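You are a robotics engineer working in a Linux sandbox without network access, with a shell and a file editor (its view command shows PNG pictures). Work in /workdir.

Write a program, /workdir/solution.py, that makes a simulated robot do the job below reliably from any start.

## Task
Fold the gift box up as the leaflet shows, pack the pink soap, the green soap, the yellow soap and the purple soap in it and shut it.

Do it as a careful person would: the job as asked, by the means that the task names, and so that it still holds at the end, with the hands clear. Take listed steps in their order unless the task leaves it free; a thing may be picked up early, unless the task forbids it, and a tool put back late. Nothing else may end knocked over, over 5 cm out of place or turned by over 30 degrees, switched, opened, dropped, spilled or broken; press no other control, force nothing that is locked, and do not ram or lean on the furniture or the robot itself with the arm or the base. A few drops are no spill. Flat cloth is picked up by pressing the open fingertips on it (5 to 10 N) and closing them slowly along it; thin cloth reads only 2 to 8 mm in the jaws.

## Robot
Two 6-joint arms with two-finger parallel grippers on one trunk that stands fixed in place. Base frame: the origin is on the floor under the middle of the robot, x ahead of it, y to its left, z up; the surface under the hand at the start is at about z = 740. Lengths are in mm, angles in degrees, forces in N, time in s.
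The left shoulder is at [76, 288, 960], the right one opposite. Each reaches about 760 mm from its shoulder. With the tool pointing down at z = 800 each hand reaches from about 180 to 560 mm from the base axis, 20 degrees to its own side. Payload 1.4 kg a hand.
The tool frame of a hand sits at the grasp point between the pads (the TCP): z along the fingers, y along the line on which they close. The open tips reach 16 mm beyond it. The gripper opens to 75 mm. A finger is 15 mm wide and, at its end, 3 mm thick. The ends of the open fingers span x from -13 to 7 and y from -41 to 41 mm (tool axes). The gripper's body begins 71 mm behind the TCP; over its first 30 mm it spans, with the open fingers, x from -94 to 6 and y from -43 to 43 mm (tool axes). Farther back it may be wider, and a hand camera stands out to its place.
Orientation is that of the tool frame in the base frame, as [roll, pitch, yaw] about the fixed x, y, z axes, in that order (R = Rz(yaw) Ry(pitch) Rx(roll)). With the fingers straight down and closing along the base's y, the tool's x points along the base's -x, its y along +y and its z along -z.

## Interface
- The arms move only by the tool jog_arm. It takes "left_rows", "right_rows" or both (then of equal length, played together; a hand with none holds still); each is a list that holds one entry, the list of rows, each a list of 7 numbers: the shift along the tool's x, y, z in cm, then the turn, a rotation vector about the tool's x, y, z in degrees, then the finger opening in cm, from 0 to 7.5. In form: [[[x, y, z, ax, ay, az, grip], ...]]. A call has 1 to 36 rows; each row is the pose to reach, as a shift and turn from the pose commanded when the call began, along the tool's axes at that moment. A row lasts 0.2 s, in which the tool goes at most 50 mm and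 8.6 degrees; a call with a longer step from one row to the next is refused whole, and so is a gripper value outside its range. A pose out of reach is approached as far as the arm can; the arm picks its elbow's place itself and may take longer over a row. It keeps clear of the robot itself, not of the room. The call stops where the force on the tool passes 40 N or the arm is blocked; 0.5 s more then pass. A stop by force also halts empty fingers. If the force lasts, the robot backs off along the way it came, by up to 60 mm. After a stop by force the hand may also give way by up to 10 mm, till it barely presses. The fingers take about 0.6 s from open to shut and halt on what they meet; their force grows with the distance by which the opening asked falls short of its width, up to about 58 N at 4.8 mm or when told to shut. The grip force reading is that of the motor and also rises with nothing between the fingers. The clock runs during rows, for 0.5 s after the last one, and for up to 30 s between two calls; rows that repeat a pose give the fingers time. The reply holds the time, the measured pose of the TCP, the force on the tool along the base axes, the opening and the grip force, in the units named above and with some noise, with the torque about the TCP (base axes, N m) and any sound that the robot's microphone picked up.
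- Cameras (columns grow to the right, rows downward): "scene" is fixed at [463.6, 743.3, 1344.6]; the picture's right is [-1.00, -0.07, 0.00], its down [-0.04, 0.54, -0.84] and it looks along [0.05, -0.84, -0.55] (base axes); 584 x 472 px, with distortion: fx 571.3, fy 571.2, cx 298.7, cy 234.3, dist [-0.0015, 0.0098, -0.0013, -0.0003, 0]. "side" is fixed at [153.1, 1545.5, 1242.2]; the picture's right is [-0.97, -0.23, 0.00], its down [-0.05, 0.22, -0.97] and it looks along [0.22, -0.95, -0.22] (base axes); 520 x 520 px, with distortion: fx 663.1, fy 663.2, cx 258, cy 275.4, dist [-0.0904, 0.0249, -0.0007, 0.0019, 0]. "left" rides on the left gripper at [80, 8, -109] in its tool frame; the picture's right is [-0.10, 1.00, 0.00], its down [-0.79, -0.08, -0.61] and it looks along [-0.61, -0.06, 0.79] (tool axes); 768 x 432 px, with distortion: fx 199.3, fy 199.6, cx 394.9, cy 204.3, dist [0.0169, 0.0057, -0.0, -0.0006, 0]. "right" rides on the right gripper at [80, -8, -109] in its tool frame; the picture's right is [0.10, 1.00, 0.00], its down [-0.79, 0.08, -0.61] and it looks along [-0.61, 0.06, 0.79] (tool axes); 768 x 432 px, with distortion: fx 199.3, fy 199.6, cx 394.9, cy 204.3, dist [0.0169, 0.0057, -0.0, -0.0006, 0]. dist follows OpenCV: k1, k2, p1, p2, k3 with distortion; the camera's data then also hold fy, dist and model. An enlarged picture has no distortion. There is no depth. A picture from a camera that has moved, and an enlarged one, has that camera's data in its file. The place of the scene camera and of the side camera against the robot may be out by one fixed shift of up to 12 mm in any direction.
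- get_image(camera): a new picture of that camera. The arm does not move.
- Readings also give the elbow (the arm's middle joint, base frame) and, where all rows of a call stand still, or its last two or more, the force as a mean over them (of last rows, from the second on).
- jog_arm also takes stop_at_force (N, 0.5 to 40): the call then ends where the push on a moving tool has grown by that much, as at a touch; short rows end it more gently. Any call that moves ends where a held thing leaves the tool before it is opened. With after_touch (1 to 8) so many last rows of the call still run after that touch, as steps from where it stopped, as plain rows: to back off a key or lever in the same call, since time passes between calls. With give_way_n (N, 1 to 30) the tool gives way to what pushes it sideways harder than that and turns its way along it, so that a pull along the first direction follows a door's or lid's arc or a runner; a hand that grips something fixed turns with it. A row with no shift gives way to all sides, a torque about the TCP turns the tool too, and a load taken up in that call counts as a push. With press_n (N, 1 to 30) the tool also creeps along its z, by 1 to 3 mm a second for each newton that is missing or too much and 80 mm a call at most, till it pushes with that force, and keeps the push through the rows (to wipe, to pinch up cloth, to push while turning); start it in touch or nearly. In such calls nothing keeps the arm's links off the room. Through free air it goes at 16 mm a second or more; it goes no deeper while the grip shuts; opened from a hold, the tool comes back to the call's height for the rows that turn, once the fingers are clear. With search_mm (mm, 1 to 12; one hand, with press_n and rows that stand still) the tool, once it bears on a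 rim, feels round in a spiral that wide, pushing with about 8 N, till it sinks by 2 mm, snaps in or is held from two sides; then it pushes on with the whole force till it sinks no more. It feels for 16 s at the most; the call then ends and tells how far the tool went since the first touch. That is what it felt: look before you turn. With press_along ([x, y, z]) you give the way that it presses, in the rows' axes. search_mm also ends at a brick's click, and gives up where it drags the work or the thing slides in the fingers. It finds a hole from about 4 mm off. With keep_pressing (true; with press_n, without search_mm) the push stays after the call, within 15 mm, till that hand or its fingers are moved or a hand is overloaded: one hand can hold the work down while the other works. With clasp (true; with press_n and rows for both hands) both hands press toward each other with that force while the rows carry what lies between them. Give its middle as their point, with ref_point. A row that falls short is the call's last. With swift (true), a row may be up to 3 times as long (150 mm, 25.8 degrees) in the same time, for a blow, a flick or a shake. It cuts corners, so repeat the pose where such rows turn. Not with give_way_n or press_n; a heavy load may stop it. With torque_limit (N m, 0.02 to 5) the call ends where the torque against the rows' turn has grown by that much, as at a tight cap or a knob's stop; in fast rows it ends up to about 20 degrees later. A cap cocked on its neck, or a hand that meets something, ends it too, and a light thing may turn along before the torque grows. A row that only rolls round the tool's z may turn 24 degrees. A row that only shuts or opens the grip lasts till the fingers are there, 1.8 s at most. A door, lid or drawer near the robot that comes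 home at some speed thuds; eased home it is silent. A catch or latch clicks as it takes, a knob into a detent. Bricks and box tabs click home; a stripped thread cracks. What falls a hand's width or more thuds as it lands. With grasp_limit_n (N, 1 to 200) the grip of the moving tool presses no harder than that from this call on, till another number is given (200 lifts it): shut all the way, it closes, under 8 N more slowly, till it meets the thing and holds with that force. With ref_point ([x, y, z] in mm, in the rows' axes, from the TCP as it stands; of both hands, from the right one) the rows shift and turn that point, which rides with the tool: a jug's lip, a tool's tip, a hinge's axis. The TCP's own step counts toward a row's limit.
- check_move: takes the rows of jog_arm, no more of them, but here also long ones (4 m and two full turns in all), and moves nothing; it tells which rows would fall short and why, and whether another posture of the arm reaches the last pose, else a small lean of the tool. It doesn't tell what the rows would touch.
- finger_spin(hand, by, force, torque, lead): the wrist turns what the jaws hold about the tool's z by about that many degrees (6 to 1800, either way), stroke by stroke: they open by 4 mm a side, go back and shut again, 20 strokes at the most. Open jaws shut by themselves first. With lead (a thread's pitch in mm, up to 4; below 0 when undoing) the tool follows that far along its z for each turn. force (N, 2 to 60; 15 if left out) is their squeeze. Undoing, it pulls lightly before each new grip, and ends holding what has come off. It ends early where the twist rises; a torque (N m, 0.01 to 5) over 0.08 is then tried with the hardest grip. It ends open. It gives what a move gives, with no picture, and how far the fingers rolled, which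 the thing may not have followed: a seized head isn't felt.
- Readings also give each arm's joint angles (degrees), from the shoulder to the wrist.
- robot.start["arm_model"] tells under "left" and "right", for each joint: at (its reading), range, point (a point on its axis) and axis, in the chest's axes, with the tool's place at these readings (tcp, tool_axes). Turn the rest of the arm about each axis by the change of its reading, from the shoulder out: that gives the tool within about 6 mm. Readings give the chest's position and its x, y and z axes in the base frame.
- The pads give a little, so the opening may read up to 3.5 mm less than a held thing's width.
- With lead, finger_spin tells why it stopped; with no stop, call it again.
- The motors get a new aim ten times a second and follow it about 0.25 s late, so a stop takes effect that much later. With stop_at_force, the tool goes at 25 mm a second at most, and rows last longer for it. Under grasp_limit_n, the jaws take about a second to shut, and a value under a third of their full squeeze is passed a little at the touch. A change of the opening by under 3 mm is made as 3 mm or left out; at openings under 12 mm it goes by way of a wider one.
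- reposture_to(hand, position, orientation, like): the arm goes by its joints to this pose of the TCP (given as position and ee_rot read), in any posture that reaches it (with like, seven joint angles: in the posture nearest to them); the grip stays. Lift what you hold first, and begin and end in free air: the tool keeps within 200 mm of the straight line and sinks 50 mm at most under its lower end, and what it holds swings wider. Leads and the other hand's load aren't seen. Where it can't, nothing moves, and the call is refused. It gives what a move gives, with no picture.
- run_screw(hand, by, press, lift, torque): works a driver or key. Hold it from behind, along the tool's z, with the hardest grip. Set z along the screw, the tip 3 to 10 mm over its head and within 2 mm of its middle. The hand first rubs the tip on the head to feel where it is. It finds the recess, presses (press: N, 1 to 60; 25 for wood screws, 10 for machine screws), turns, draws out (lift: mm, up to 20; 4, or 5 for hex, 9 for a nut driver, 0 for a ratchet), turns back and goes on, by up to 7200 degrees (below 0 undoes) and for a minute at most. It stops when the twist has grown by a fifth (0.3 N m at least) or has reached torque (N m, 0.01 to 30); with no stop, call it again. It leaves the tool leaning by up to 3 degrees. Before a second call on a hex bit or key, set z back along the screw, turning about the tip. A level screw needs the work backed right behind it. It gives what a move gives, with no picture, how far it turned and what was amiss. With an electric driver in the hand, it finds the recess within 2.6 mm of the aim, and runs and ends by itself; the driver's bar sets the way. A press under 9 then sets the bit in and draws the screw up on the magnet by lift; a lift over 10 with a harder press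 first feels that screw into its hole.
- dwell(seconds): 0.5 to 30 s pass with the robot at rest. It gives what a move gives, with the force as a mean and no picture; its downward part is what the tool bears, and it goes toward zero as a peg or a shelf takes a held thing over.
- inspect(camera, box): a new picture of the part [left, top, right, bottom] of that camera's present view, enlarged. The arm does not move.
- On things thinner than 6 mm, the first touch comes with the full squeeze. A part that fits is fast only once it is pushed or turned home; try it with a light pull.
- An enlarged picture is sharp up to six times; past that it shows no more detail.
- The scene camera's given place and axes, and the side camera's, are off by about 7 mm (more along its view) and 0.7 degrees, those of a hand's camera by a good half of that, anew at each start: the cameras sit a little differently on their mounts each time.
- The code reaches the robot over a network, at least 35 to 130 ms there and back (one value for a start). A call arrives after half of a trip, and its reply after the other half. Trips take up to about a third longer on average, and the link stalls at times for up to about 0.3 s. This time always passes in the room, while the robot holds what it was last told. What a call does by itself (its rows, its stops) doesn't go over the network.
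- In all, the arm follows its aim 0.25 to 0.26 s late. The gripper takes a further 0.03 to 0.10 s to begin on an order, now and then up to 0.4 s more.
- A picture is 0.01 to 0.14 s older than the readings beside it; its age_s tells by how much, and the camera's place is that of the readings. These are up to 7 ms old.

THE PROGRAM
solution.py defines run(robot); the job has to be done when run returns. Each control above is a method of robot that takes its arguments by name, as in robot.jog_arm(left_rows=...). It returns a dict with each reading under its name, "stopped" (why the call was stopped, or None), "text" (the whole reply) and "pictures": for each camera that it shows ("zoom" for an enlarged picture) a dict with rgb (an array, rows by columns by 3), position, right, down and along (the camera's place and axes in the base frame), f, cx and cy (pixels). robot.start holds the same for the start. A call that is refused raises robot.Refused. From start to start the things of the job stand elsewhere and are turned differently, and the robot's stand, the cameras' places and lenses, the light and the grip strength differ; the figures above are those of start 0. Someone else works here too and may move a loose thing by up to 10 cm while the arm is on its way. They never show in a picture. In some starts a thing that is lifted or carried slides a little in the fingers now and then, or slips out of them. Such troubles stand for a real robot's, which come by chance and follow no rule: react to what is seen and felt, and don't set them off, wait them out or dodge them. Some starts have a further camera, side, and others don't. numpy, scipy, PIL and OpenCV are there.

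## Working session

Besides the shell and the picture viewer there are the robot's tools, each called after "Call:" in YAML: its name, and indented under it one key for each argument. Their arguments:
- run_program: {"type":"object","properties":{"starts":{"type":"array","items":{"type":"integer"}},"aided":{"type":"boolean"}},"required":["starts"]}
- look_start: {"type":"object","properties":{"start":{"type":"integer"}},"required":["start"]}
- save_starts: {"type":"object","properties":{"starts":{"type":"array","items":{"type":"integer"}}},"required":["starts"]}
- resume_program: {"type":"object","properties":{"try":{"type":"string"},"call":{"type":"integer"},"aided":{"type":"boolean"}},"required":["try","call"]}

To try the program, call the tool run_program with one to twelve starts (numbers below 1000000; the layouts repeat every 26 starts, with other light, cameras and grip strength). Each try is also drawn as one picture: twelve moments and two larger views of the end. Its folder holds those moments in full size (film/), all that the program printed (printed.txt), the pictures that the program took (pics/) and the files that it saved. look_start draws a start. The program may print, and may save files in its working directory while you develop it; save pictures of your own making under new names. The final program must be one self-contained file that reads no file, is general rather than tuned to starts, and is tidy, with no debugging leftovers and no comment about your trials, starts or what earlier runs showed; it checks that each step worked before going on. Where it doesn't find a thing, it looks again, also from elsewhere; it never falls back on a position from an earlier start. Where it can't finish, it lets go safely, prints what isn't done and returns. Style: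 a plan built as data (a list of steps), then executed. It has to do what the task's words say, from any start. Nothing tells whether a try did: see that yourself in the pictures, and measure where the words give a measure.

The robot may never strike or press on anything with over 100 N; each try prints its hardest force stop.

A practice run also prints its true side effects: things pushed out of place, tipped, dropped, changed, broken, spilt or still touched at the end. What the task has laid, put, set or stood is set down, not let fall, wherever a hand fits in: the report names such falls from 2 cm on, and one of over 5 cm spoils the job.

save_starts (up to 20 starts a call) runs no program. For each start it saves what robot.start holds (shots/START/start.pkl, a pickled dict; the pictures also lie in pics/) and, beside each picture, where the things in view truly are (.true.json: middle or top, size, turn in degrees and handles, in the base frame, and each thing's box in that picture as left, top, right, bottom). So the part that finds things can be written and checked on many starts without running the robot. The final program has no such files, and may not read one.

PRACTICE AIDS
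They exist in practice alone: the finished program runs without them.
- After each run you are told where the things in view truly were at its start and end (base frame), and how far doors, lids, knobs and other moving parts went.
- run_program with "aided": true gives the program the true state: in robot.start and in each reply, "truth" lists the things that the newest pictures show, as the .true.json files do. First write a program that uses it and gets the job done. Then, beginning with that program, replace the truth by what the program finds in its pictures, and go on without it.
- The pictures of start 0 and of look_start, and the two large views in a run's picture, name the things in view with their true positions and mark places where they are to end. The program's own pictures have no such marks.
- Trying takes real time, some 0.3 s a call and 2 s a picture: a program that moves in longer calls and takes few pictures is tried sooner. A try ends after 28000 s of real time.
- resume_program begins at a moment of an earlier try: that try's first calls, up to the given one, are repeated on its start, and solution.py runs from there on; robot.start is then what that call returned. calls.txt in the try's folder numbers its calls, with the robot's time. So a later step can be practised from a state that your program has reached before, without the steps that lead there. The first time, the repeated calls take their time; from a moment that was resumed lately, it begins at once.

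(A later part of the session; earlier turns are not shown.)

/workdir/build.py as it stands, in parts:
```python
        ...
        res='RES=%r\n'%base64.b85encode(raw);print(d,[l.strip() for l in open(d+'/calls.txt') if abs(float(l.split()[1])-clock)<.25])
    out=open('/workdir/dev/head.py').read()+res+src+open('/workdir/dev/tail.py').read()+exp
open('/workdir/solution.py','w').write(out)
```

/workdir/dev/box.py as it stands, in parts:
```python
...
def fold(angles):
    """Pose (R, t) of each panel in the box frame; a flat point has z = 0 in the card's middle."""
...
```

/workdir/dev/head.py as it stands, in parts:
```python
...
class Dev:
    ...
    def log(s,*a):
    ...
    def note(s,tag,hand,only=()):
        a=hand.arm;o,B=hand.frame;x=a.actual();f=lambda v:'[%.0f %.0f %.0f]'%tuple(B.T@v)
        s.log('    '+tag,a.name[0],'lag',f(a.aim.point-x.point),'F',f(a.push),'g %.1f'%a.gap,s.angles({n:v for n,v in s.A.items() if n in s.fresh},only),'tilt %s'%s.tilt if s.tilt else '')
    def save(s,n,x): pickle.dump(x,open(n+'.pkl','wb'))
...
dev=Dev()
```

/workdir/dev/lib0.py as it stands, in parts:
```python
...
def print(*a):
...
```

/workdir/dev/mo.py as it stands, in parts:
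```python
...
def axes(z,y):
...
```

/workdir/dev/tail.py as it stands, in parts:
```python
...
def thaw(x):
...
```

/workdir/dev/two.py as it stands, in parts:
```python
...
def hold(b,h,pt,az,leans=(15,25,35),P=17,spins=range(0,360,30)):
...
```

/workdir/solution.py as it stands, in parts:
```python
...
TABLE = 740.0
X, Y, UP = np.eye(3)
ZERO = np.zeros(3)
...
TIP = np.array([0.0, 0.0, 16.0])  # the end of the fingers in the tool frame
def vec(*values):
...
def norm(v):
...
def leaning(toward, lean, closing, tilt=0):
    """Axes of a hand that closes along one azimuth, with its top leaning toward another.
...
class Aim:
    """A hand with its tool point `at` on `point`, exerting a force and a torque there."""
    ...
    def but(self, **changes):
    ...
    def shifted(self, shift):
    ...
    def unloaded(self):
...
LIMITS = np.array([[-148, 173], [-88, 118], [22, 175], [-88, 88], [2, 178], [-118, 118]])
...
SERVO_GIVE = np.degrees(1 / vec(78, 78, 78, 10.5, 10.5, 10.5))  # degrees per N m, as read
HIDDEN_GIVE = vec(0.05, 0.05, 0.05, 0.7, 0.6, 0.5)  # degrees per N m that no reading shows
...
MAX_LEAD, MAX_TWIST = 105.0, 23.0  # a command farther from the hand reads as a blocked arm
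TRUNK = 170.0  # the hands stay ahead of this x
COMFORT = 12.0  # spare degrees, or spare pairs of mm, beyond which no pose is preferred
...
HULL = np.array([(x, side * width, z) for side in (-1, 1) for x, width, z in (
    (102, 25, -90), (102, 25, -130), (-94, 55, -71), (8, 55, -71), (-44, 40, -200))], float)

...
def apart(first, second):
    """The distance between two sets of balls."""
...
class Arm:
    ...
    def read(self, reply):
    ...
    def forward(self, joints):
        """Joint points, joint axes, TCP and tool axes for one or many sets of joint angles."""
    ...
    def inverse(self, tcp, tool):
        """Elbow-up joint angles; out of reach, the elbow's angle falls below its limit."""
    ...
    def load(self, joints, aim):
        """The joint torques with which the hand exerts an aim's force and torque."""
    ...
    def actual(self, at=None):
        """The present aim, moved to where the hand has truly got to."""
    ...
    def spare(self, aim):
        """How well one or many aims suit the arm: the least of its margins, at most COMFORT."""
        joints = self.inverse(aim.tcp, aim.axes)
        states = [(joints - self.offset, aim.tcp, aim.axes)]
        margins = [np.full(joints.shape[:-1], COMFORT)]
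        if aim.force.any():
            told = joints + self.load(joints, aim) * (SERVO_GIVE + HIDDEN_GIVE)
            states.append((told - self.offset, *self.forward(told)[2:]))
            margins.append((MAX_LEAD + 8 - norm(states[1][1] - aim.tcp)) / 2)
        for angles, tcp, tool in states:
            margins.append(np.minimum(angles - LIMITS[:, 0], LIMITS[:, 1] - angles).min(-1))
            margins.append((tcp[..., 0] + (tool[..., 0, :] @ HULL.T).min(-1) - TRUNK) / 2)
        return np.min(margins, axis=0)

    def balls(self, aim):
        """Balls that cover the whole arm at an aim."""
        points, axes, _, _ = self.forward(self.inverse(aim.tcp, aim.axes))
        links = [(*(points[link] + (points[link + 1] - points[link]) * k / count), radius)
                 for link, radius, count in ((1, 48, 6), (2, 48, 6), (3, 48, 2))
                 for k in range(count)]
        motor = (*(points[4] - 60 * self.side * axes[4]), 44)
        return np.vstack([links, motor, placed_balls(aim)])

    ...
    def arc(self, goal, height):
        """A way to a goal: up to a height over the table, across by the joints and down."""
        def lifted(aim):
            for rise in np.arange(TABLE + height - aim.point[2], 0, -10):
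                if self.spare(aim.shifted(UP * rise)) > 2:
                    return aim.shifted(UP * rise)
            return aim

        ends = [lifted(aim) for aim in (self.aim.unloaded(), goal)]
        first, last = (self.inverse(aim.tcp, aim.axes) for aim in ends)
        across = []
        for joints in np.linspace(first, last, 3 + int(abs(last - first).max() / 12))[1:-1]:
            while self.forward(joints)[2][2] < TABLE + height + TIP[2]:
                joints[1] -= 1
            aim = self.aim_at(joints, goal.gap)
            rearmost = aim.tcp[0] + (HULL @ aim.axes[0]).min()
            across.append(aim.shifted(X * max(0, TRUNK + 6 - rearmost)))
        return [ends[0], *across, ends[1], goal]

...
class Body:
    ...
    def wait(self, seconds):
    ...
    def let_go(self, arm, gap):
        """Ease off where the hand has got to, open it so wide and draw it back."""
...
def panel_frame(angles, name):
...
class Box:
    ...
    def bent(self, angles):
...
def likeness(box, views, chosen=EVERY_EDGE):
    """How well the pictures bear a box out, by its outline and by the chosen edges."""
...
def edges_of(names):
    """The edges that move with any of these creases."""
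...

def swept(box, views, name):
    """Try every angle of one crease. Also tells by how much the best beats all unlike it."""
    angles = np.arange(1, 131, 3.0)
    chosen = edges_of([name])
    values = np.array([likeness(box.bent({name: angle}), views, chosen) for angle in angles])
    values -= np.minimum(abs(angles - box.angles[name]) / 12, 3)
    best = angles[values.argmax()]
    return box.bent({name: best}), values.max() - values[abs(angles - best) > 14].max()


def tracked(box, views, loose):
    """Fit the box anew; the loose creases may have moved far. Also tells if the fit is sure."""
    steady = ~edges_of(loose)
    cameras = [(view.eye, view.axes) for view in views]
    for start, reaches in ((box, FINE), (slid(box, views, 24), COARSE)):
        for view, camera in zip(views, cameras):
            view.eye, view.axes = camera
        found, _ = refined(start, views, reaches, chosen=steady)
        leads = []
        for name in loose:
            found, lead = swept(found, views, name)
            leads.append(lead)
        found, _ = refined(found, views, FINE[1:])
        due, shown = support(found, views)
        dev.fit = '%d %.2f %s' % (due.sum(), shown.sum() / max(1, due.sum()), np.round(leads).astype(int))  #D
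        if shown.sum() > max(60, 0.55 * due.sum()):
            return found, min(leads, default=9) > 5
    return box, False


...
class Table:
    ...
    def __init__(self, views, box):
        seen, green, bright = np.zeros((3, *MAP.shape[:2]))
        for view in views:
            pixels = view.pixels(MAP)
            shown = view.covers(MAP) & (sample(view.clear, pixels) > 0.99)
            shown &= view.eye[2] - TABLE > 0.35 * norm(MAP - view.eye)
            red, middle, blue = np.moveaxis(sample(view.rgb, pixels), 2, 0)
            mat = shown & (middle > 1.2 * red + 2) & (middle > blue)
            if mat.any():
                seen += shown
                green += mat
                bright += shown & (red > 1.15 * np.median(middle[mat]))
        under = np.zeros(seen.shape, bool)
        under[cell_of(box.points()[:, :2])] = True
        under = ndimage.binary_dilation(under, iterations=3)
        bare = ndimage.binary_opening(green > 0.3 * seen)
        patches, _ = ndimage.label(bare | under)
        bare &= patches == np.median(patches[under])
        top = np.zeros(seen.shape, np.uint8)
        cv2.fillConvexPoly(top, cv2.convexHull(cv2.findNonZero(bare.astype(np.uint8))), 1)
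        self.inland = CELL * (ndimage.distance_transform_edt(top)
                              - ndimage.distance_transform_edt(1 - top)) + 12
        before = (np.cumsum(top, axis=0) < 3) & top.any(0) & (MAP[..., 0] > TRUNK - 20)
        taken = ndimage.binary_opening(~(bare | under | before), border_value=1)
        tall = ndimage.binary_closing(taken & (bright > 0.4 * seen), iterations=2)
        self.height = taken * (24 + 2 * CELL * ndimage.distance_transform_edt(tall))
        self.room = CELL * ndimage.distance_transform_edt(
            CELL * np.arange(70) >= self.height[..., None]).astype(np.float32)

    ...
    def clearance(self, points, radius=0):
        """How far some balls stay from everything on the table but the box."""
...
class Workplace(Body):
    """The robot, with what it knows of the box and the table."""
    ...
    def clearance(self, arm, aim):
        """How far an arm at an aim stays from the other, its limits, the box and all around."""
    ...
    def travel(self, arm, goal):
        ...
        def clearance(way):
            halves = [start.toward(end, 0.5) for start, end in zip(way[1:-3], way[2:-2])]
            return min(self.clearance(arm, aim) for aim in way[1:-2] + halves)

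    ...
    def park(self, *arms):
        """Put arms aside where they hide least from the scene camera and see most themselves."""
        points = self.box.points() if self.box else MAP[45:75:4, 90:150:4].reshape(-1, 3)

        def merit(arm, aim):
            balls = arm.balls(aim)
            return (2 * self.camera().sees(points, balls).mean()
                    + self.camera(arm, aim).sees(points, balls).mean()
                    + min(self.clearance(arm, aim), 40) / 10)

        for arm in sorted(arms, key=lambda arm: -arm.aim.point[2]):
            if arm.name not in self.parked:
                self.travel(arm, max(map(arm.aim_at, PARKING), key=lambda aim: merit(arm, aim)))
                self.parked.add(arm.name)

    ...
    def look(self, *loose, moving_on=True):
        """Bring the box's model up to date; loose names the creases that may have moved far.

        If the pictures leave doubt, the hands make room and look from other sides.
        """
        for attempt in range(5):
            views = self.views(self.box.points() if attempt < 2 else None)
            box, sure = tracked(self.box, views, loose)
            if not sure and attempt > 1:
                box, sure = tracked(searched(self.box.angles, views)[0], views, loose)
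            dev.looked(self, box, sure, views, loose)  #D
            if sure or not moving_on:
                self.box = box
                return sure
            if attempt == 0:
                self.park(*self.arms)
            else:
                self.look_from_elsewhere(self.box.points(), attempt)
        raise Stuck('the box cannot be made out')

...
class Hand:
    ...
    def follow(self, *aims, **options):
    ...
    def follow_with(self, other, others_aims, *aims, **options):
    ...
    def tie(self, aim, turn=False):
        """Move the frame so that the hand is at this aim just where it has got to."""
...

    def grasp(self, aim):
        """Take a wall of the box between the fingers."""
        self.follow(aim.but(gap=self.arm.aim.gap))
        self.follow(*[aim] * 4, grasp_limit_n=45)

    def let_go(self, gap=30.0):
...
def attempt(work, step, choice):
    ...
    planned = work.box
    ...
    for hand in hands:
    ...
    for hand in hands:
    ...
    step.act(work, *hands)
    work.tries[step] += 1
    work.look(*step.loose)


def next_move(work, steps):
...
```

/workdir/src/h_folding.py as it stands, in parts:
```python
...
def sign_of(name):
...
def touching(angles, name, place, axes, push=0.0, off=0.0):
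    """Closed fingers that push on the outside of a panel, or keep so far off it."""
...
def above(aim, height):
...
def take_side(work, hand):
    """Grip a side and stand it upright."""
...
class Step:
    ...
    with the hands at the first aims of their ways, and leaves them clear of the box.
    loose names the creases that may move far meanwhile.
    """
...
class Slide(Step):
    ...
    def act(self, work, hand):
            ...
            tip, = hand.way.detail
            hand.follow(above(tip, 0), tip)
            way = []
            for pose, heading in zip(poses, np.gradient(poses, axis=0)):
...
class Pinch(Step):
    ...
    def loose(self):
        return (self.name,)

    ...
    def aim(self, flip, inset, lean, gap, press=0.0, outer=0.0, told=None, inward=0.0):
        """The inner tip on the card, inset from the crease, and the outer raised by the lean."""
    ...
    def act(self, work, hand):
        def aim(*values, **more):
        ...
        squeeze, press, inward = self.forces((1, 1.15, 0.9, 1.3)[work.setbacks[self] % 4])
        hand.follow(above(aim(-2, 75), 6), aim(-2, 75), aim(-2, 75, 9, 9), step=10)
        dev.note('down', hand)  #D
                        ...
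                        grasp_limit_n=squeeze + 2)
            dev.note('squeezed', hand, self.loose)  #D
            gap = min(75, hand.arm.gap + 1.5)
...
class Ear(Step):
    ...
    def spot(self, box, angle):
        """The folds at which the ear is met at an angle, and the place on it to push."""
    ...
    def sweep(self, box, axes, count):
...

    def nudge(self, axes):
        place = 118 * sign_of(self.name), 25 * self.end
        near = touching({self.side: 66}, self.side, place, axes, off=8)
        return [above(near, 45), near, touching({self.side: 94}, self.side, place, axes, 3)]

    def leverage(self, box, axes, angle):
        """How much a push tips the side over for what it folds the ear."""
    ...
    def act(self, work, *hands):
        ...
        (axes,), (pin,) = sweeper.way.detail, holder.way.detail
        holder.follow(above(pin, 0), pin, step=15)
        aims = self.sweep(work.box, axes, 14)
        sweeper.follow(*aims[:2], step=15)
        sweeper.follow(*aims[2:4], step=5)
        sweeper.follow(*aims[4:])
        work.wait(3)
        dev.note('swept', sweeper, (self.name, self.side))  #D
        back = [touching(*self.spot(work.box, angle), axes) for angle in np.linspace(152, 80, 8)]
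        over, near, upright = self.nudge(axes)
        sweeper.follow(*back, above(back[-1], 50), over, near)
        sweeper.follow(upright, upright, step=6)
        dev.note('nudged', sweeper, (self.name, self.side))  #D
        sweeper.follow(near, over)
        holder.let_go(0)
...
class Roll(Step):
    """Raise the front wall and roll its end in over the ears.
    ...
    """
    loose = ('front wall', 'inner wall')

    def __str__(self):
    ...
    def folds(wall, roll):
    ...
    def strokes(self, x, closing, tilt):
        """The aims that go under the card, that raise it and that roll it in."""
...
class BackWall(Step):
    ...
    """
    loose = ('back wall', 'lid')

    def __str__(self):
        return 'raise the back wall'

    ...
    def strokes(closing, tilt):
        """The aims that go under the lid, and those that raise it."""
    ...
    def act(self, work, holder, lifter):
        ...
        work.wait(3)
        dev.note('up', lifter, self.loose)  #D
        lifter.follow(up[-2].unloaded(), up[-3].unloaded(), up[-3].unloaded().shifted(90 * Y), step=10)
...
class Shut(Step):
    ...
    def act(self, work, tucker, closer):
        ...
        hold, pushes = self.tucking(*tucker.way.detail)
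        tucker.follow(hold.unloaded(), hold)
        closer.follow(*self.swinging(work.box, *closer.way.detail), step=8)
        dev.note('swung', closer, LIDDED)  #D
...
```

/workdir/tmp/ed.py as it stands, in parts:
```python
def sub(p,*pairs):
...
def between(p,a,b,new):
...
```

```bash
cd /workdir && cat tmp/ed.py && cat > tmp/e1.py <<'E'
exec(open('/workdir/tmp/ed.py').read())
sub('b_arms','TRUNK = 170.0  # the hands stay ahead of this x','TRUNK = 162.0  # the hands stay ahead of this x')
sub('b_arms','''    (102, 25, -90), (102, 25, -130), (-94, 55, -71), (8, 55, -71), (-44, 40, -200))], float)''',
'''    (102, 25, -90), (102, 25, -130), (-102, 75, -55), (8, 75, -50), (-44, 40, -200))], float)''')
between('b_arms','''        joints = self.inverse(aim.tcp, aim.axes)
        states =''','''    def balls(self, aim):''','''        joints = self.inverse(aim.tcp - self.foot[:3], aim.axes)
        states = [joints]
        if aim.force.any():
            states.append(joints + self.load(joints, aim) * (SERVO_GIVE + HIDDEN_GIVE))
        states = np.array(states) - self.offset
        tcp, tool = self.forward(states)[2:]
        rearmost = tcp[..., 0] + (tool[..., 0, :] @ HULL.T).min(-1)
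        margins = [np.minimum(states - LIMITS[:, 0], LIMITS[:, 1] - states).min(-1),
                   (rearmost - TRUNK) / 2, (MAX_LEAD + 8 - norm(tcp - tcp[0])) / 2]
        return np.minimum(np.min(margins, axis=(0, 1)), COMFORT)

''')
sub('b_arms','TRUNK + 6 - rearmost','TRUNK + 20 - rearmost')
sub('e_table','MAP[..., 0] > TRUNK - 20','MAP[..., 0] > TRUNK - 12')
sub('f_work','''for start, end in zip(way[1:-3], way[2:-2])]
            return min(self.clearance(arm, aim) for aim in way[1:-2] + halves)''','''for start, end in zip(way[:-2], way[1:-1])]
            return min(self.clearance(arm, aim) for aim in way[:-1] + halves)''')
sub('f_work','''        for arm in sorted(arms, key=lambda arm: -arm.aim.point[2]):
            if arm.name not in self.parked:
''','''        def headroom(arm):
            other = self.other(arm)
            return apart(arm.balls(arm.aim.shifted(80 * UP)), other.balls(other.aim))

        for arm in sorted(arms, key=headroom, reverse=True):
            if arm.name not in self.parked:
''')
sub('g_planner','''    def grasp(self, aim):''','''    def press(self, aim):
        """Land gently on something and then take up the aim's force."""
        light = aim.but(force=aim.force * 3 / norm(aim.force), torque=ZERO)
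        self.follow(aim.unloaded().shifted(-2 * light.force), aim.unloaded(), light, light, aim, step=15)

    def grasp(self, aim):''')
sub('h_folding','hand.follow(above(tip, 0), tip)\n','hand.press(tip)\n')
sub('h_folding','hand.follow(above(aim(-2, 75), 6), aim(-2, 75), aim(-2, 75, 9, 9), step=10)','hand.press(aim(-2, 75, 9, 9))')
sub('h_folding','holder.follow(above(pin, 0), pin, step=15)','holder.press(pin)')
sub('h_folding','tucker.follow(hold.unloaded(), hold)\n','tucker.press(hold)\n')
between('h_folding','    def nudge(self, axes):','    def leverage(','''    def nudge(self, axes):
        upright = touching({self.side: 94}, self.side, (124 * sign_of(self.name), 25 * self.end), axes, 3)
        near = upright.unloaded().shifted(vec(42 * sign_of(self.name), 0, -5))
        return [above(near, 30), near, upright]

''')
between('h_folding','''        aims = self.sweep(work.box, axes, 14)''','''        sweeper.follow(upright, upright, step=6)''','''        aims = self.sweep(work.box, axes, 14)
        if work.box.angles[self.name] < 75:
            sweeper.follow(*aims[:2], step=15)
            sweeper.follow(*aims[2:4], step=5)
            sweeper.follow(*aims[4:])
            work.wait(3)
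            dev.note('swept', sweeper, (self.name, self.side))  #D
            back = [touching(*self.spot(work.box, angle), axes) for angle in np.linspace(152, 80, 8)]
            sweeper.follow(*back, above(back[-1], 50))
        over, near, upright = self.nudge(axes)
        sweeper.follow(over, near)
''')
sub('z_plan','''    work.tries[step] += 1
''','''    work.tries[step] += 1
    if len(hands) == 2:
        work.park(*work.arms)
''')
# families of folds
between('d_vision','def swept(box, views, name):','def tracked(','''def any_angle(name):
    """All the folds that one crease may have."""
    return [{name: angle} for angle in np.arange(1, 131, 3.0)]


def swept(box, views, folds):
    """Try some folds in turn. Also tells by how much the best beats all unlike it."""
    names, angles = list(folds[0]), np.array([list(fold.values()) for fold in folds])
    values = np.array([likeness(box.bent(fold), views, edges_of(names)) for fold in folds])
    values -= np.minimum(abs(angles - [box.angles[name] for name in names]).max(1) / 12, 3)
    best = values.argmax()
    return box.bent(folds[best]), values[best] - values[abs(angles - angles[best]).max(1) > 14].max()


''')
sub('d_vision','''    """Fit the box anew; the loose creases may have moved far. Also tells if the fit is sure."""
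    steady = ~edges_of(loose)''','''    """Fit the box anew, with one out of each loose list of folds. Also tells if the fit is sure."""
    steady = ~edges_of([name for folds in loose for name in folds[0]])''')
sub('d_vision','''        for name in loose:
            found, lead = swept(found, views, name)''','''        for folds in loose:
            found, lead = swept(found, views, folds)''')
sub('f_work','loose names the creases that may have moved far.','loose lists the folds that it may now have.')
sub('h_folding','loose names the creases that may move far meanwhile.','loose has lists of the folds that the box may have afterwards, whether it works or not.')
s=open('/workdir/src/h_folding.py').read().replace('return (self.name,)','return [any_angle(self.name)]').replace('hand, self.loose)  #D','hand, (self.name,))  #D').replace("dev.note('up', lifter, self.loose)","dev.note('up', lifter, LIDDED)")
s=s.replace("""    loose = ('front wall', 'inner wall')
""","""    loose = [[{'front wall': wall, 'wall top': top, 'inner wall': inner}
              for wall in np.arange(2, 91, 8.0)
              for top, inner in ((5, 5), (25, 10), (50, 12), (55, 38), (46, 62), (74, 105))]]
""").replace("""    loose = ('back wall', 'lid')

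    def __str__(self):
        return 'raise""","""    loose = [any_angle('back wall'), any_angle('lid')]

    def __str__(self):
        return 'raise""").replace("""    loose = ('back wall', 'lid')
""","""    loose = [[{'back wall': wall, 'lid': lid} for wall in np.arange(38, 91, 10.0)
              for lid in np.arange(4, 95, 8.0)], any_angle('flap')]
""")
open('/workdir/src/h_folding.py','w').write(s)
E
python3 tmp/e1.py && python3 - <<'E'
import re
p='/workdir/dev/head.py';s=open(p).read()
s=s.replace("        err=''\n","        err='';loose=[n for f in loose for n in f[0]]\n")
s=s.replace("'g %.1f'%a.gap,","'g %.1f'%a.gap,'tip',f(x.tcp+x.axes@TIP-o),'z',f(x.axes[:,2]*57.3),")
open(p,'w').write(s)
p='/workdir/build.py';s=open(p).read()
a=s.index("    if a:\n");b=s.index("    out=open('/workdir/dev/head")
s=s[:a]+"""    if a:
        raws=[]
        for run,mark in zip(a[::2],a[1::2]):
            d=(glob.glob('/workdir/runs/'+run) or glob.glob('/workdir/runs/'+run+'*'))[0];raw=open(f'{d}/mark_{mark}.pkl','rb').read();clock=pickle.loads(zlib.decompress(raw))['clock']
            raws.append(base64.b85encode(raw));print(d,[l.strip() for l in open(d+'/calls.txt') if abs(float(l.split()[1])-clock)<.25])
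        res='RES=%r\\n'%raws
"""+s[b:]
open(p,'w').write(s)
p='/workdir/dev/tail.py';s=open(p).read()
s=s[:s.index('if RES:')]+"""if RES:
    _run=run;_mark=marker;FULL=PLAN
    def marker(work,name):
        if name>RES['stage']: g=work.__dict__.pop('get_ready',None);_mark(work,name)
    def run(robot):
        global RES,PLAN
        RES=min((pickle.loads(zlib.decompress(base64.b85decode(r))) for r in RES),key=lambda r:norm(r['work'][2]['arms'][0][2]['reading'][0]-robot.start['left_position'])+norm(r['work'][2]['arms'][1][2]['reading'][0]-robot.start['right_position'])+abs(r['clock']-robot.start['clock']))
        PLAN=[[]]*RES['stage']+PLAN[RES['stage']:];dev.P,dev.A=RES['P'],RES['A']
        def init(self,robot): self.__dict__.update(thaw(RES['work']).__dict__);self.robot=robot;self.get_ready=lambda:None
        Workplace.__init__=init;_run(robot)
"""
open(p,'w').write(s)
E
cat > dev/x2.py <<'E'


def st(tag,h):
    A=dev.A;R,o=panel_frame(A,'inner wall');tab=o+R@vec(0,-166.5,0)
    dev.note(tag+' %.1f %.1f %.1f tab %.1f %.1f'%(A['front wall'],A['wall top'],A['inner wall'],*tab[1:]),h,())
def act(self, work, roller, holder):
    under, up, over = self.strokes(*roller.way.detail)
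    x,closing,tilt=roller.way.detail
    grip = take_side(work, holder)
    holder.follow(above(grip, 38))
    roller.follow(*under[:2])
    roller.follow_with(holder, [grip, grip.but(force=-20 * UP)], under[2], step=8)
    roller.follow(*up, step=8)
    roller.follow(over[0], step=8)
    roller.follow(*over[1:3], step=8, grasp_limit_n=25)
    roller.follow(*over[3:6], over[6].unloaded(), step=4);st('150',roller)
    def g(z,phi,gap=0,down=0,tq=0,y=-58.3): return Aim(vec(x,y,z),leaning(90,phi,closing,tilt),gap,force=-UP*down,torque=-X*tq)
    Z=24
    roller.follow(g(Z,8,24,y=-55),step=4);st('leaned',roller)
    roller.follow(g(Z,4,0,-3),*[g(Z,0,0,-3)]*3,grasp_limit_n=200);st('shut',roller)
    for _ in range(3):
        if roller.arm.gap<12: break
        roller.follow(g(Z,-5,0,-5),g(Z,-5,0,-5));st('unjam',roller)
        if roller.arm.gap<12: break
        roller.follow(g(Z,8,24,y=-55),g(Z,8,24,y=-55));roller.follow(*[g(Z,0,0,-3)]*3);st('again',roller)
    roller.tie(g(roller.arm.actual(TIP).point[2]-TABLE,0));Z=roller.arm.actual(TIP).point[2]-TABLE
    roller.follow(*[g(Z,0,0,25)]*2);st('down',roller)
    for phi in (0,6,12,18,24):
        a=g(Z,phi,0,25,(0.062*(50-Z)+.3),-58.3-(50-Z)*np.tan(np.radians(phi))/2)
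        try: roller.follow(a,a,turn=2)
        except Setback as e: dev.log(e);break
        st('phi %d'%phi,roller)
        if work.clicks>=2: break
    roller.follow(g(Z,0,0,10),turn=3);st('back',roller)
    roller.let_go();st('off',roller)
    holder.let_go();st('free',roller)
    work.box = work.box.bent({'front wall': 90.0, 'wall top': 80.0, 'inner wall': 99.0})
Roll.act=act
PLAN=PLAN[:4]
E
./build.py -x dev/x2.py 061_start9 2 061_start16 2 061_start0 2 061_start1 2 061_start22 2; ls -la solution.py
```

```text
def sub(p,*pairs):
    p='/workdir/'+p;s=open(p).read()
    for a,b in zip(pairs[::2],pairs[1::2]):
        assert s.count(a)>=1,(p,a);s=s.replace(a,b)
    open(p,'w').write(s)
def between(p,a,b,new):
    p='/workdir/'+p;s=open(p).read();i=s.index(a);j=s.index(b,i+1) if b else len(s);open(p,'w').write(s[:i]+new+s[j:])
/workdir/runs/061_start9 ['724 1214.7 s dwell']
-rw-r--r-- 1 agent agent 132632 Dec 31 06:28 solution.py
Traceback (most recent call last):
  File "/workdir/tmp/e1.py", line 2, in <module>
    sub('b_arms','TRUNK = 170.0  # the hands stay ahead of this x','TRUNK = 162.0  # the hands stay ahead of this x')
    ~~~^^^^^^^^^^^^^^^^^^^^^^^^^^^^^^^^^^^^^^^^^^^^^^^^^^^^^^^^^^^^^^^^^^^^^^^^^^^^^^^^^^^^^^^^^^^^^^^^^^^^^^^^^^^^^^
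  File "<string>", line 2, in sub
FileNotFoundError: [Errno 2] No such file or directory: '/workdir/b_arms'
```

```bash
cd /workdir && cat > tmp/ed.py <<'E'
def _p(p): return '/workdir/'+(p if '.' in p else 'src/'+p+'.py')
def sub(p,*pairs):
    p=_p(p);s=open(p).read()
    for a,b in zip(pairs[::2],pairs[1::2]):
        assert s.count(a)>=1,(p,a);s=s.replace(a,b)
    open(p,'w').write(s)
def between(p,a,b,new):
    p=_p(p);s=open(p).read();i=s.index(a);j=s.index(b,i+1) if b else len(s);open(p,'w').write(s[:i]+new+s[j:])
E
cp -r src src_061; python3 tmp/e1.py && python3 - <<'E'
import re
p='/workdir/dev/head.py';s=open(p).read()
s=s.replace("        err=''\n","        err='';loose=[n for f in loose for n in f[0]]\n")
s=s.replace("'g %.1f'%a.gap,","'g %.1f'%a.gap,'tip',f(x.tcp+x.axes@TIP-o),'z',f(x.axes[:,2]*57.3),")
open(p,'w').write(s)
p='/workdir/build.py';s=open(p).read()
a=s.index("    if a:\n");b=s.index("    out=open('/workdir/dev/head")
s=s[:a]+"""    if a:
        raws=[]
        for run,mark in zip(a[::2],a[1::2]):
            d=(glob.glob('/workdir/runs/'+run) or glob.glob('/workdir/runs/'+run+'*'))[0];raw=open(f'{d}/mark_{mark}.pkl','rb').read();clock=pickle.loads(zlib.decompress(raw))['clock']
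            raws.append(base64.b85encode(raw));print(d,[l.strip() for l in open(d+'/calls.txt') if abs(float(l.split()[1])-clock)<.25])
        res='RES=%r\\n'%raws
"""+s[b:]
open(p,'w').write(s)
p='/workdir/dev/tail.py';s=open(p).read()
s=s[:s.index('if RES:')]+"""if RES:
    _run=run;_mark=marker;FULL=PLAN
    def marker(work,name):
        if name>RES['stage']: g=work.__dict__.pop('get_ready',None);_mark(work,name)
    def run(robot):
        global RES,PLAN
        RES=min((pickle.loads(zlib.decompress(base64.b85decode(r))) for r in RES),key=lambda r:norm(r['work'][2]['arms'][0][2]['reading'][0]-robot.start['left_position'])+norm(r['work'][2]['arms'][1][2]['reading'][0]-robot.start['right_position'])+abs(r['clock']-robot.start['clock']))
        PLAN=[[]]*RES['stage']+PLAN[RES['stage']:];dev.P,dev.A=RES['P'],RES['A']
        def init(self,robot): self.__dict__.update(thaw(RES['work']).__dict__);self.robot=robot;self.get_ready=lambda:None
        Workplace.__init__=init;_run(robot)
"""
open(p,'w').write(s)
E
./build.py -x dev/x2.py 061_start9 2 061_start16 2 061_start0 2 061_start1 2 061_start22 2; ls -la solution.py; python3 dev/mock.py 22 9
```

```text
/workdir/runs/061_start9 ['724 1214.7 s dwell']
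/workdir/runs/061_start16 ['412 623.2 s dwell']
/workdir/runs/061_start0 ['361 558.2 s dwell']
/workdir/runs/061_start1 ['512 807.3 s dwell']
/workdir/runs/061_start22 ['374 599.7 s dwell']
-rw-r--r-- 1 agent agent 290706 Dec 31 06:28 solution.py
22 (401, 130, -90) Pil >404,185,-109 Pil Ealr >424,185,-49 Earl Earl >484,165,-9 Earl >384,205,0 Rorl Lol Pil >484,145,60 Pil Pil >484,105,30 Barl Shrl | 26s cpu 639s robot
9 (417, 64, 5) Pil >439,82,65 Pil Earl >419,42,5 Earl Earl Earl >419,122,5 Rorl Lol Pil >479,102,55 Pil Pil >479,102,25 Barl Shrl | 21s cpu 639s robot
```

Call:
resume_program:
  try: "061_start9"
  call: 724
  aided: true

```text
start 9: the program ran to its end; ended at 1281 s after 41 calls; force stops 1, the hardest at 40 N; side effects: none; picture: runs/063_start9/film.png
truly, at the start (base frame, mm): gift box middle [417.0, 64.0, 741.0], turned 5.0 degrees; soap middle [589.0, -236.0, 754.0], turned -100.0 degrees; gift box inside top [417.0, 66.0, 743.0], turned 5.0 degrees; soap middle [522.0, -224.0, 754.0], turned -60.0 degrees; soap middle [456.0, -212.0, 754.0], turned -20.0 degrees; soap middle [389.0, -200.0, 754.0], turned 20.0 degrees; gift box left side middle [307.0, 54.0, 741.0], turned to -0.0 degrees (shut 90.0, open 0.0); gift box left front ear middle [315.0, -33.0, 741.0], turned to -0.0 degrees (shut 90.0, open 0.0); gift box left back ear middle [300.0, 139.0, 741.0], turned to 0.0 degrees (shut 90.0, open 0.0); soap tray middle [489.0, -218.0, 745.0], turned 80.0 degrees; gift box front wall middle [425.0, -21.0, 741.0], turned to -0.0 degrees (shut 90.0, open 0.0); gift box wall top middle [427.0, -48.0, 741.0], turned to -0.0 degrees (shut 90.0, open 0.0); gift box back wall middle [410.0, 150.0, 741.0], turned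 to -0.0 degrees (shut 90.0, open 0.0); gift box inner wall middle [430.0, -75.0, 741.0], turned to -0.0 degrees (shut 90.0, open 0.0); gift box left lid wing middle [303.0, 224.0, 741.0], turned to 0.0 degrees (shut 90.0, open 0.0); wing nut middle [511.0, -400.0, 758.0], turned 180.0 degrees
truly, at the end (base frame, mm): gift box middle [455.0, 60.0, 742.0], turned 17.0 degrees; soap middle [589.0, -236.0, 754.0], turned -100.0 degrees; gift box inside top [455.0, 62.0, 743.0], turned 17.0 degrees; soap middle [522.0, -224.0, 754.0], turned -60.0 degrees; soap middle [456.0, -212.0, 754.0], turned -20.0 degrees; soap middle [389.0, -200.0, 754.0], turned 20.0 degrees; washcloth middle [426.0, 517.0, 761.0], its own corners [[472.0, 461.0, 743.0], [384.0, 521.0, 743.0], [355.0, 631.0, 749.0], [551.0, 521.0, 745.0]], 40% lying open; wing nut middle [511.0, -450.0, 758.0], turned 180.0 degrees; wing nut middle [511.0, -400.0, 758.0], turned 180.0 degrees; wing nut middle [511.0, -500.0, 758.0], turned 180.0 degrees; wing nut middle [511.0, -550.0, 758.0], turned 180.0 degrees; soap tray middle [489.0, -218.0, 745.0], turned 80.0 degrees; gift box lid flap middle [386.0, 292.0, 741.0], turned to 0.0 degrees (shut 90.0, open 0.0); parts holder middle [629.0, -475.0, 750.0], turned -90.0 degrees; short wall middle [659.0, -450.0, 773.0], turned 180.0 degrees; short wall middle [659.0, -400.0, 773.0], turned 180.0 degrees
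truly, parts that move: gift box left side turns from 90 (shut) to 0 (open) degrees: -0 at the start, -0 to 136.3 on the way, 88.4 at the end; gift box left front ear turns from 90 (shut) to 0 (open) degrees: -0 at the start, -3.8 to 144.6 on the way, 89.6 at the end; gift box left back ear turns from 90 (shut) to 0 (open) degrees: 0 at the start, -3.8 to 143.2 on the way, 81.6 at the end; gift box front wall turns from 90 (shut) to 0 (open) degrees: -0 at the start, -0.7 to 90.8 on the way, 89.7 at the end; gift box wall top turns from 90 (shut) to 0 (open) degrees: -0 at the start, -0.3 to 96.7 on the way, 72.5 at the end; gift box back wall turns from 90 (shut) to 0 (open) degrees: -0 at the start, -1.5 to 1.6 on the way, 0 at the end; gift box inner wall turns from 90 (shut) to 0 (open) degrees: -0 at the start, -0 to 113.3 on the way, 106.3 at the end; gift box left lid wing turns from 90 (shut) to 0 (open) degrees: 0 at the start, 0 to 0.5 on the way, 0.5 at the end
```

Call:
resume_program:
  try: "061_start0"
  call: 361
  aided: true

```text
start 0: the program ran to its end; ended at 1362 s after 467 calls; force stops 0; side effects: none; picture: runs/064_start0/film.png
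truly, at the start (base frame, mm): gift box middle [457.0, 23.0, 741.0], turned 77.0 degrees; soap middle [645.0, -198.0, 754.0], turned -99.0 degrees; gift box inside top [456.0, 24.0, 743.0], turned 77.0 degrees; soap middle [578.0, -188.0, 754.0], turned -59.0 degrees; soap middle [510.0, -178.0, 754.0], turned -19.0 degrees; soap middle [443.0, -168.0, 754.0], turned 21.0 degrees; gift box lid middle [296.0, 62.0, 741.0], turned to -0.0 degrees (shut 90.0, open 0.0); gift box back wall middle [374.0, 43.0, 741.0], turned to -0.0 degrees (shut 90.0, open 0.0); gift box right lid wing middle [316.0, 159.0, 741.0], turned to 0.0 degrees (shut 90.0, open 0.0); gift box lid flap middle [222.0, 79.0, 741.0], turned to -0.0 degrees (shut 90.0, open 0.0); gift box right back ear middle [400.0, 150.0, 741.0], turned to 0.0 degrees (shut 90.0, open 0.0); gift box left lid wing middle [270.0, -34.0, 741.0], turned to 0.0 degrees (shut 90.0, open 0.0); gift box left back ear middle [349.0, -64.0, 741.0], turned to 0.0 degrees (shut 90.0, open 0.0); gift box right side middle [483.0, 131.0, 741.0], turned to -0.0 degrees (shut 90.0, open 0.0); gift box left side middle [432.0, -84.0, 741.0], turned to 0.0 degrees (shut 90.0, open 0.0); soap tray middle [544.0, -183.0, 745.0], turned 81.0 degrees
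truly, at the end (base frame, mm): gift box middle [443.0, 67.0, 742.0], turned -13.0 degrees; soap middle [645.0, -198.0, 754.0], turned -99.0 degrees; gift box inside top [443.0, 69.0, 743.0], turned -13.0 degrees; soap middle [578.0, -188.0, 754.0], turned -59.0 degrees; soap middle [510.0, -178.0, 754.0], turned -19.0 degrees; soap middle [443.0, -168.0, 754.0], turned 21.0 degrees; washcloth middle [476.0, 517.0, 761.0], its own corners [[522.0, 461.0, 743.0], [434.0, 521.0, 743.0], [405.0, 631.0, 749.0], [601.0, 521.0, 745.0]], 40% lying open; wing nut middle [561.0, -450.0, 758.0], turned 180.0 degrees; wing nut middle [561.0, -400.0, 758.0], turned 180.0 degrees; wing nut middle [561.0, -500.0, 758.0], turned 180.0 degrees; wing nut middle [561.0, -550.0, 758.0], turned 180.0 degrees; gift box left lid wing middle [384.0, 254.0, 742.0], turned to 0.4 degrees (shut 90.0, open 0.0); gift box lid flap middle [498.0, 303.0, 742.0], turned to 0.0 degrees (shut 90.0, open 0.0); soap tray middle [544.0, -183.0, 745.0], turned 81.0 degrees; parts holder middle [679.0, -475.0, 750.0], turned -90.0 degrees; short wall middle [709.0, -450.0, 773.0], turned 180.0 degrees
truly, parts that move: gift box lid turns from 90 (shut) to 0 (open) degrees: -0 at the start, -0.1 to 1 on the way, -0 at the end; gift box back wall turns from 90 (shut) to 0 (open) degrees: -0 at the start, -0.7 to 1.8 on the way, 0 at the end; gift box right lid wing turns from 90 (shut) to 0 (open) degrees: 0 at the start, 0 to 0.1 on the way, 0.1 at the end; gift box lid flap turns from 90 (shut) to 0 (open) degrees: -0 at the start, -0 to -0 on the way, 0 at the end; gift box right back ear turns from 90 (shut) to 0 (open) degrees: 0 at the start, -7.8 to 139.3 on the way, 76.8 at the end; gift box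 left lid wing turns from 90 (shut) to 0 (open) degrees: 0 at the start, 0 to 0.4 on the way, 0.4 at the end; gift box left back ear turns from 90 (shut) to 0 (open) degrees: 0 at the start, -8.1 to 144.7 on the way, 82.6 at the end; gift box right side turns from 90 (shut) to 0 (open) degrees: -0 at the start, -0 to 138.3 on the way, 63.9 at the end
Stopped: it did not work to roll the front wall over the ears. Not done: roll the front wall over the ears, click the tabs into their slots
```

```bash
cd /workdir; for d in runs/06[34]_*; do echo $d; grep -v "settled\|stops so far" $d/log.txt | cut -c1-170 | sed 's/  */ /g' | head -32; done
```

```text
runs/063_start9
 0 == roll the front wall over the ears [457.5 49.5 15.3] real 1439
 0 way right [-15, 90, -10] cost 2.0 rating [4.]
1219 way left ['left side', 22, -30, False] cost 3.0 rating [4.5]
1223 look [1, 2, 3] 973 0.89 [] [457.9 50.1 15.4] err [ 2.9 -3.9 -0.6] 
1251 150 88.6 96.4 57.4 tab -32.8 4.6 r lag [1 -2 -4] F [5 1 -1] g 21.3 tip [-16 -49 27] z [10 5 -56] tilt 2
1253 leaned 88.8 96.7 61.4 tab -36.2 2.8 r lag [1 -4 -6] F [2 1 -1] g 22.6 tip [-16 -51 30] z [10 -7 -56] tilt 2
1254 shut 90.1 66.6 113.3 tab -55.3 2.2 r lag [-1 -4 -7] F [-0 -0 2] g 8.4 tip [-14 -55 31] z [11 0 -56] tilt 2
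1256 down 90.1 66.5 113.3 tab -55.2 2.2 r lag [-3 -2 1] F [-1 -1 -22] g 8.4 tip [-12 -57 30] z [11 0 -56] 
1257 phi 0 90.5 67.4 112.5 tab -55.2 2.1 r lag [-3 -3 0] F [-2 -3 -20] g 8.5 tip [-12 -55 31] z [11 -0 -56] 
1258 phi 6 90.5 73.3 106.9 tab -55.3 1.4 r lag [-2 -4 1] F [1 -1 -21] g 9.9 tip [-13 -56 30] z [11 -5 -56] 
1260 TEXT heard: click, click
1260 phi 12 90.5 79.8 100.7 tab -55.4 0.7 r lag [-2 -5 1] F [3 1 -24] g 11.8 tip [-13 -55 30] z [10 -10 -55] 
1262 back 89.9 71.6 108.6 tab -55.3 1.7 r lag [-2 -1 2] F [-1 -1 -8] g 8.5 tip [-13 -57 29] z [11 -0 -56] 
1265 off 89.7 72.1 106.7 tab -54.1 1.6 r lag [-3 1 -2] F [6 2 1] g 29.5 tip [-20 -59 80] z [12 -0 -56] 
1269 free 89.7 72.5 106.3 tab -54.1 1.6 r lag [-3 1 -3] F [-0 0 -1] g 29.5 tip [-20 -59 81] z [12 -0 -56] 
1278 look [4, 5, 6] 1215 0.84 [42] [458.3 56. 16. ] front=90 top=71 inner=110 err [ 3.3 -4. -1. ] 
1281 MARK 3 front=90 top=71 inner=110 s+=88 s-=88 fe+=79 fe-=79 be+=83 be-=83
runs/064_start0
 0 == roll the front wall over the ears [423.6 92.5 -14.3] real 642
 569 way right [-15, 90, 0] cost 0.0 rating [12.]
 573 way left ['left side', 22, -30, True] cost 3.0 rating [12.]
 579 look [1, 2, 3] 820 0.95 [] [423.1 92.8 -14.3] err [ 8.1 -3.2 -0.3] 
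 604 150 88.5 96.5 54.3 tab -30.6 5.9 r lag [0 -5 -3] F [4 6 -2] g 21.1 tip [-15 -46 26] z [-0 7 -57] 
 605 leaned 88.4 96.5 52.5 tab -29.2 6.8 r lag [-0 -7 -5] F [3 6 -2] g 24.4 tip [-15 -48 29] z [-0 -6 -57] 
 607 shut 90.1 66.7 113.2 tab -55.3 2.2 r lag [-2 -6 -7] F [-1 -3 -0] g 8.9 tip [-13 -52 31] z [0 1 -57] tilt 1
 608 down 90.0 68.2 111.8 tab -55.3 2.0 r lag [0 0 0] F [0 -0 -26] g 8.5 tip [-15 -59 31] z [-0 0 -57] 
 609 phi 0 90.0 69.0 111.0 tab -55.3 1.9 r lag [0 -1 -1] F [-1 -3 -21] g 8.5 tip [-15 -57 32] z [0 0 -57] 
 611 phi 6 90.5 76.7 103.7 tab -55.3 1.0 r lag [1 -1 -0] F [2 3 -24] g 10.0 tip [-16 -59 31] z [-0 -6 -57] 
 611 a pose is out of reach of the right arm
 612 back 90.0 68.8 111.2 tab -55.3 2.0 r lag [-1 -0 0] F [1 1 -10] g 8.5 tip [-14 -58 31] z [0 0 -57] 
 615 off 52.1 50.1 62.0 tab -41.6 59.6 r lag [2 1 2] F [1 1 0] g 29.6 tip [-17 -60 79] z [-1 -0 -57] 
 619 free 51.3 49.4 61.3 tab -42.9 61.1 r lag [2 1 2] F [-1 -0 1] g 29.6 tip [-16 -60 79] z [-1 -0 -57] 
 631 look [4, 5, 6] 1196 0.89 [12] [425.4 98.4 -13.2] front=50 top=55 inner=56 err [ 8.4 -2.6 -0.2] 
 631 == roll the front wall over the ears [425.4 98.4 -13.2] real 756
 631 way right [-15, 90, 0] cost 0.0 rating [12.]
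 637 way left ['left side', 22, -30, True] cost 3.0 rating [12.]
 643 look [7, 8, 9] 796 0.88 [] [425.6 98.2 -13.1] err [ 8.6 -2.8 -0.1] top:49 inner:61
 668 150 12.5 76.4 95.3 tab -58.8 14.9 r lag [-0 0 0] F [1 1 -0] g 21.1 tip [-14 -51 24] z [0 5 -57] 
 670 leaned 0.6 77.7 102.9 tab -61.1 7.5 r lag [8 13 17] F [1 1 -3] g 24.1 tip [-23 -68 7] z [-2 -10 -56] 
 671 shut 10.5 73.6 94.1 tab -59.6 18.5 r lag [5 0 14] F [-1 -5 8] g 1.9 tip [-20 -59 10] z [-1 -1 -57] tilt 1
 673 down 7.3 73.2 96.0 tab -60.5 17.3 r lag [2 -0 5] F [-3 -3 -21] g 1.9 tip [-17 -58 4] z [-1 0 -57] 
 674 phi 0 -0.0 69.8 98.0 tab -63.2 18.3 r lag [-1 -3 3] F [-1 -5 -15] g 1.9 tip [-14 -55 7] z [0 1 -57] 
 676 phi 6 -0.0 66.0 100.4 tab -63.9 19.4 r lag [1 -4 3] F [1 1 -18] g 4.1 tip [-16 -57 6] z [0 -5 -57] 
 676 a pose is out of reach of the right arm
 677 back 4.4 66.7 100.1 tab -62.3 19.2 r lag [-0 1 5] F [-5 -5 -7] g 1.9 tip [-15 -59 4] z [0 -0 -57] 
 681 off 13.7 48.5 60.8 tab -84.3 60.7 r lag [2 -0 -1] F [2 1 2] g 29.6 tip [-19 -59 54] z [0 0 -57] 
 684 free 13.9 48.5 60.8 tab -84.1 60.8 r lag [1 -1 -1] F [-1 -2 0] g 29.6 tip [-19 -58 54] z [0 0 -57] 
 696 look [10, 11, 12] 1189 0.91 [104] [429.3 95.3 -12.8] front=19 top=45 inner=63 err [ 8.3 -2.7 0.2] 
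 696 == roll the front wall over the ears [429.3 95.3 -12.8] real 870
 696 way right [-15, 90, -10] cost 2.0 rating [12.]
```

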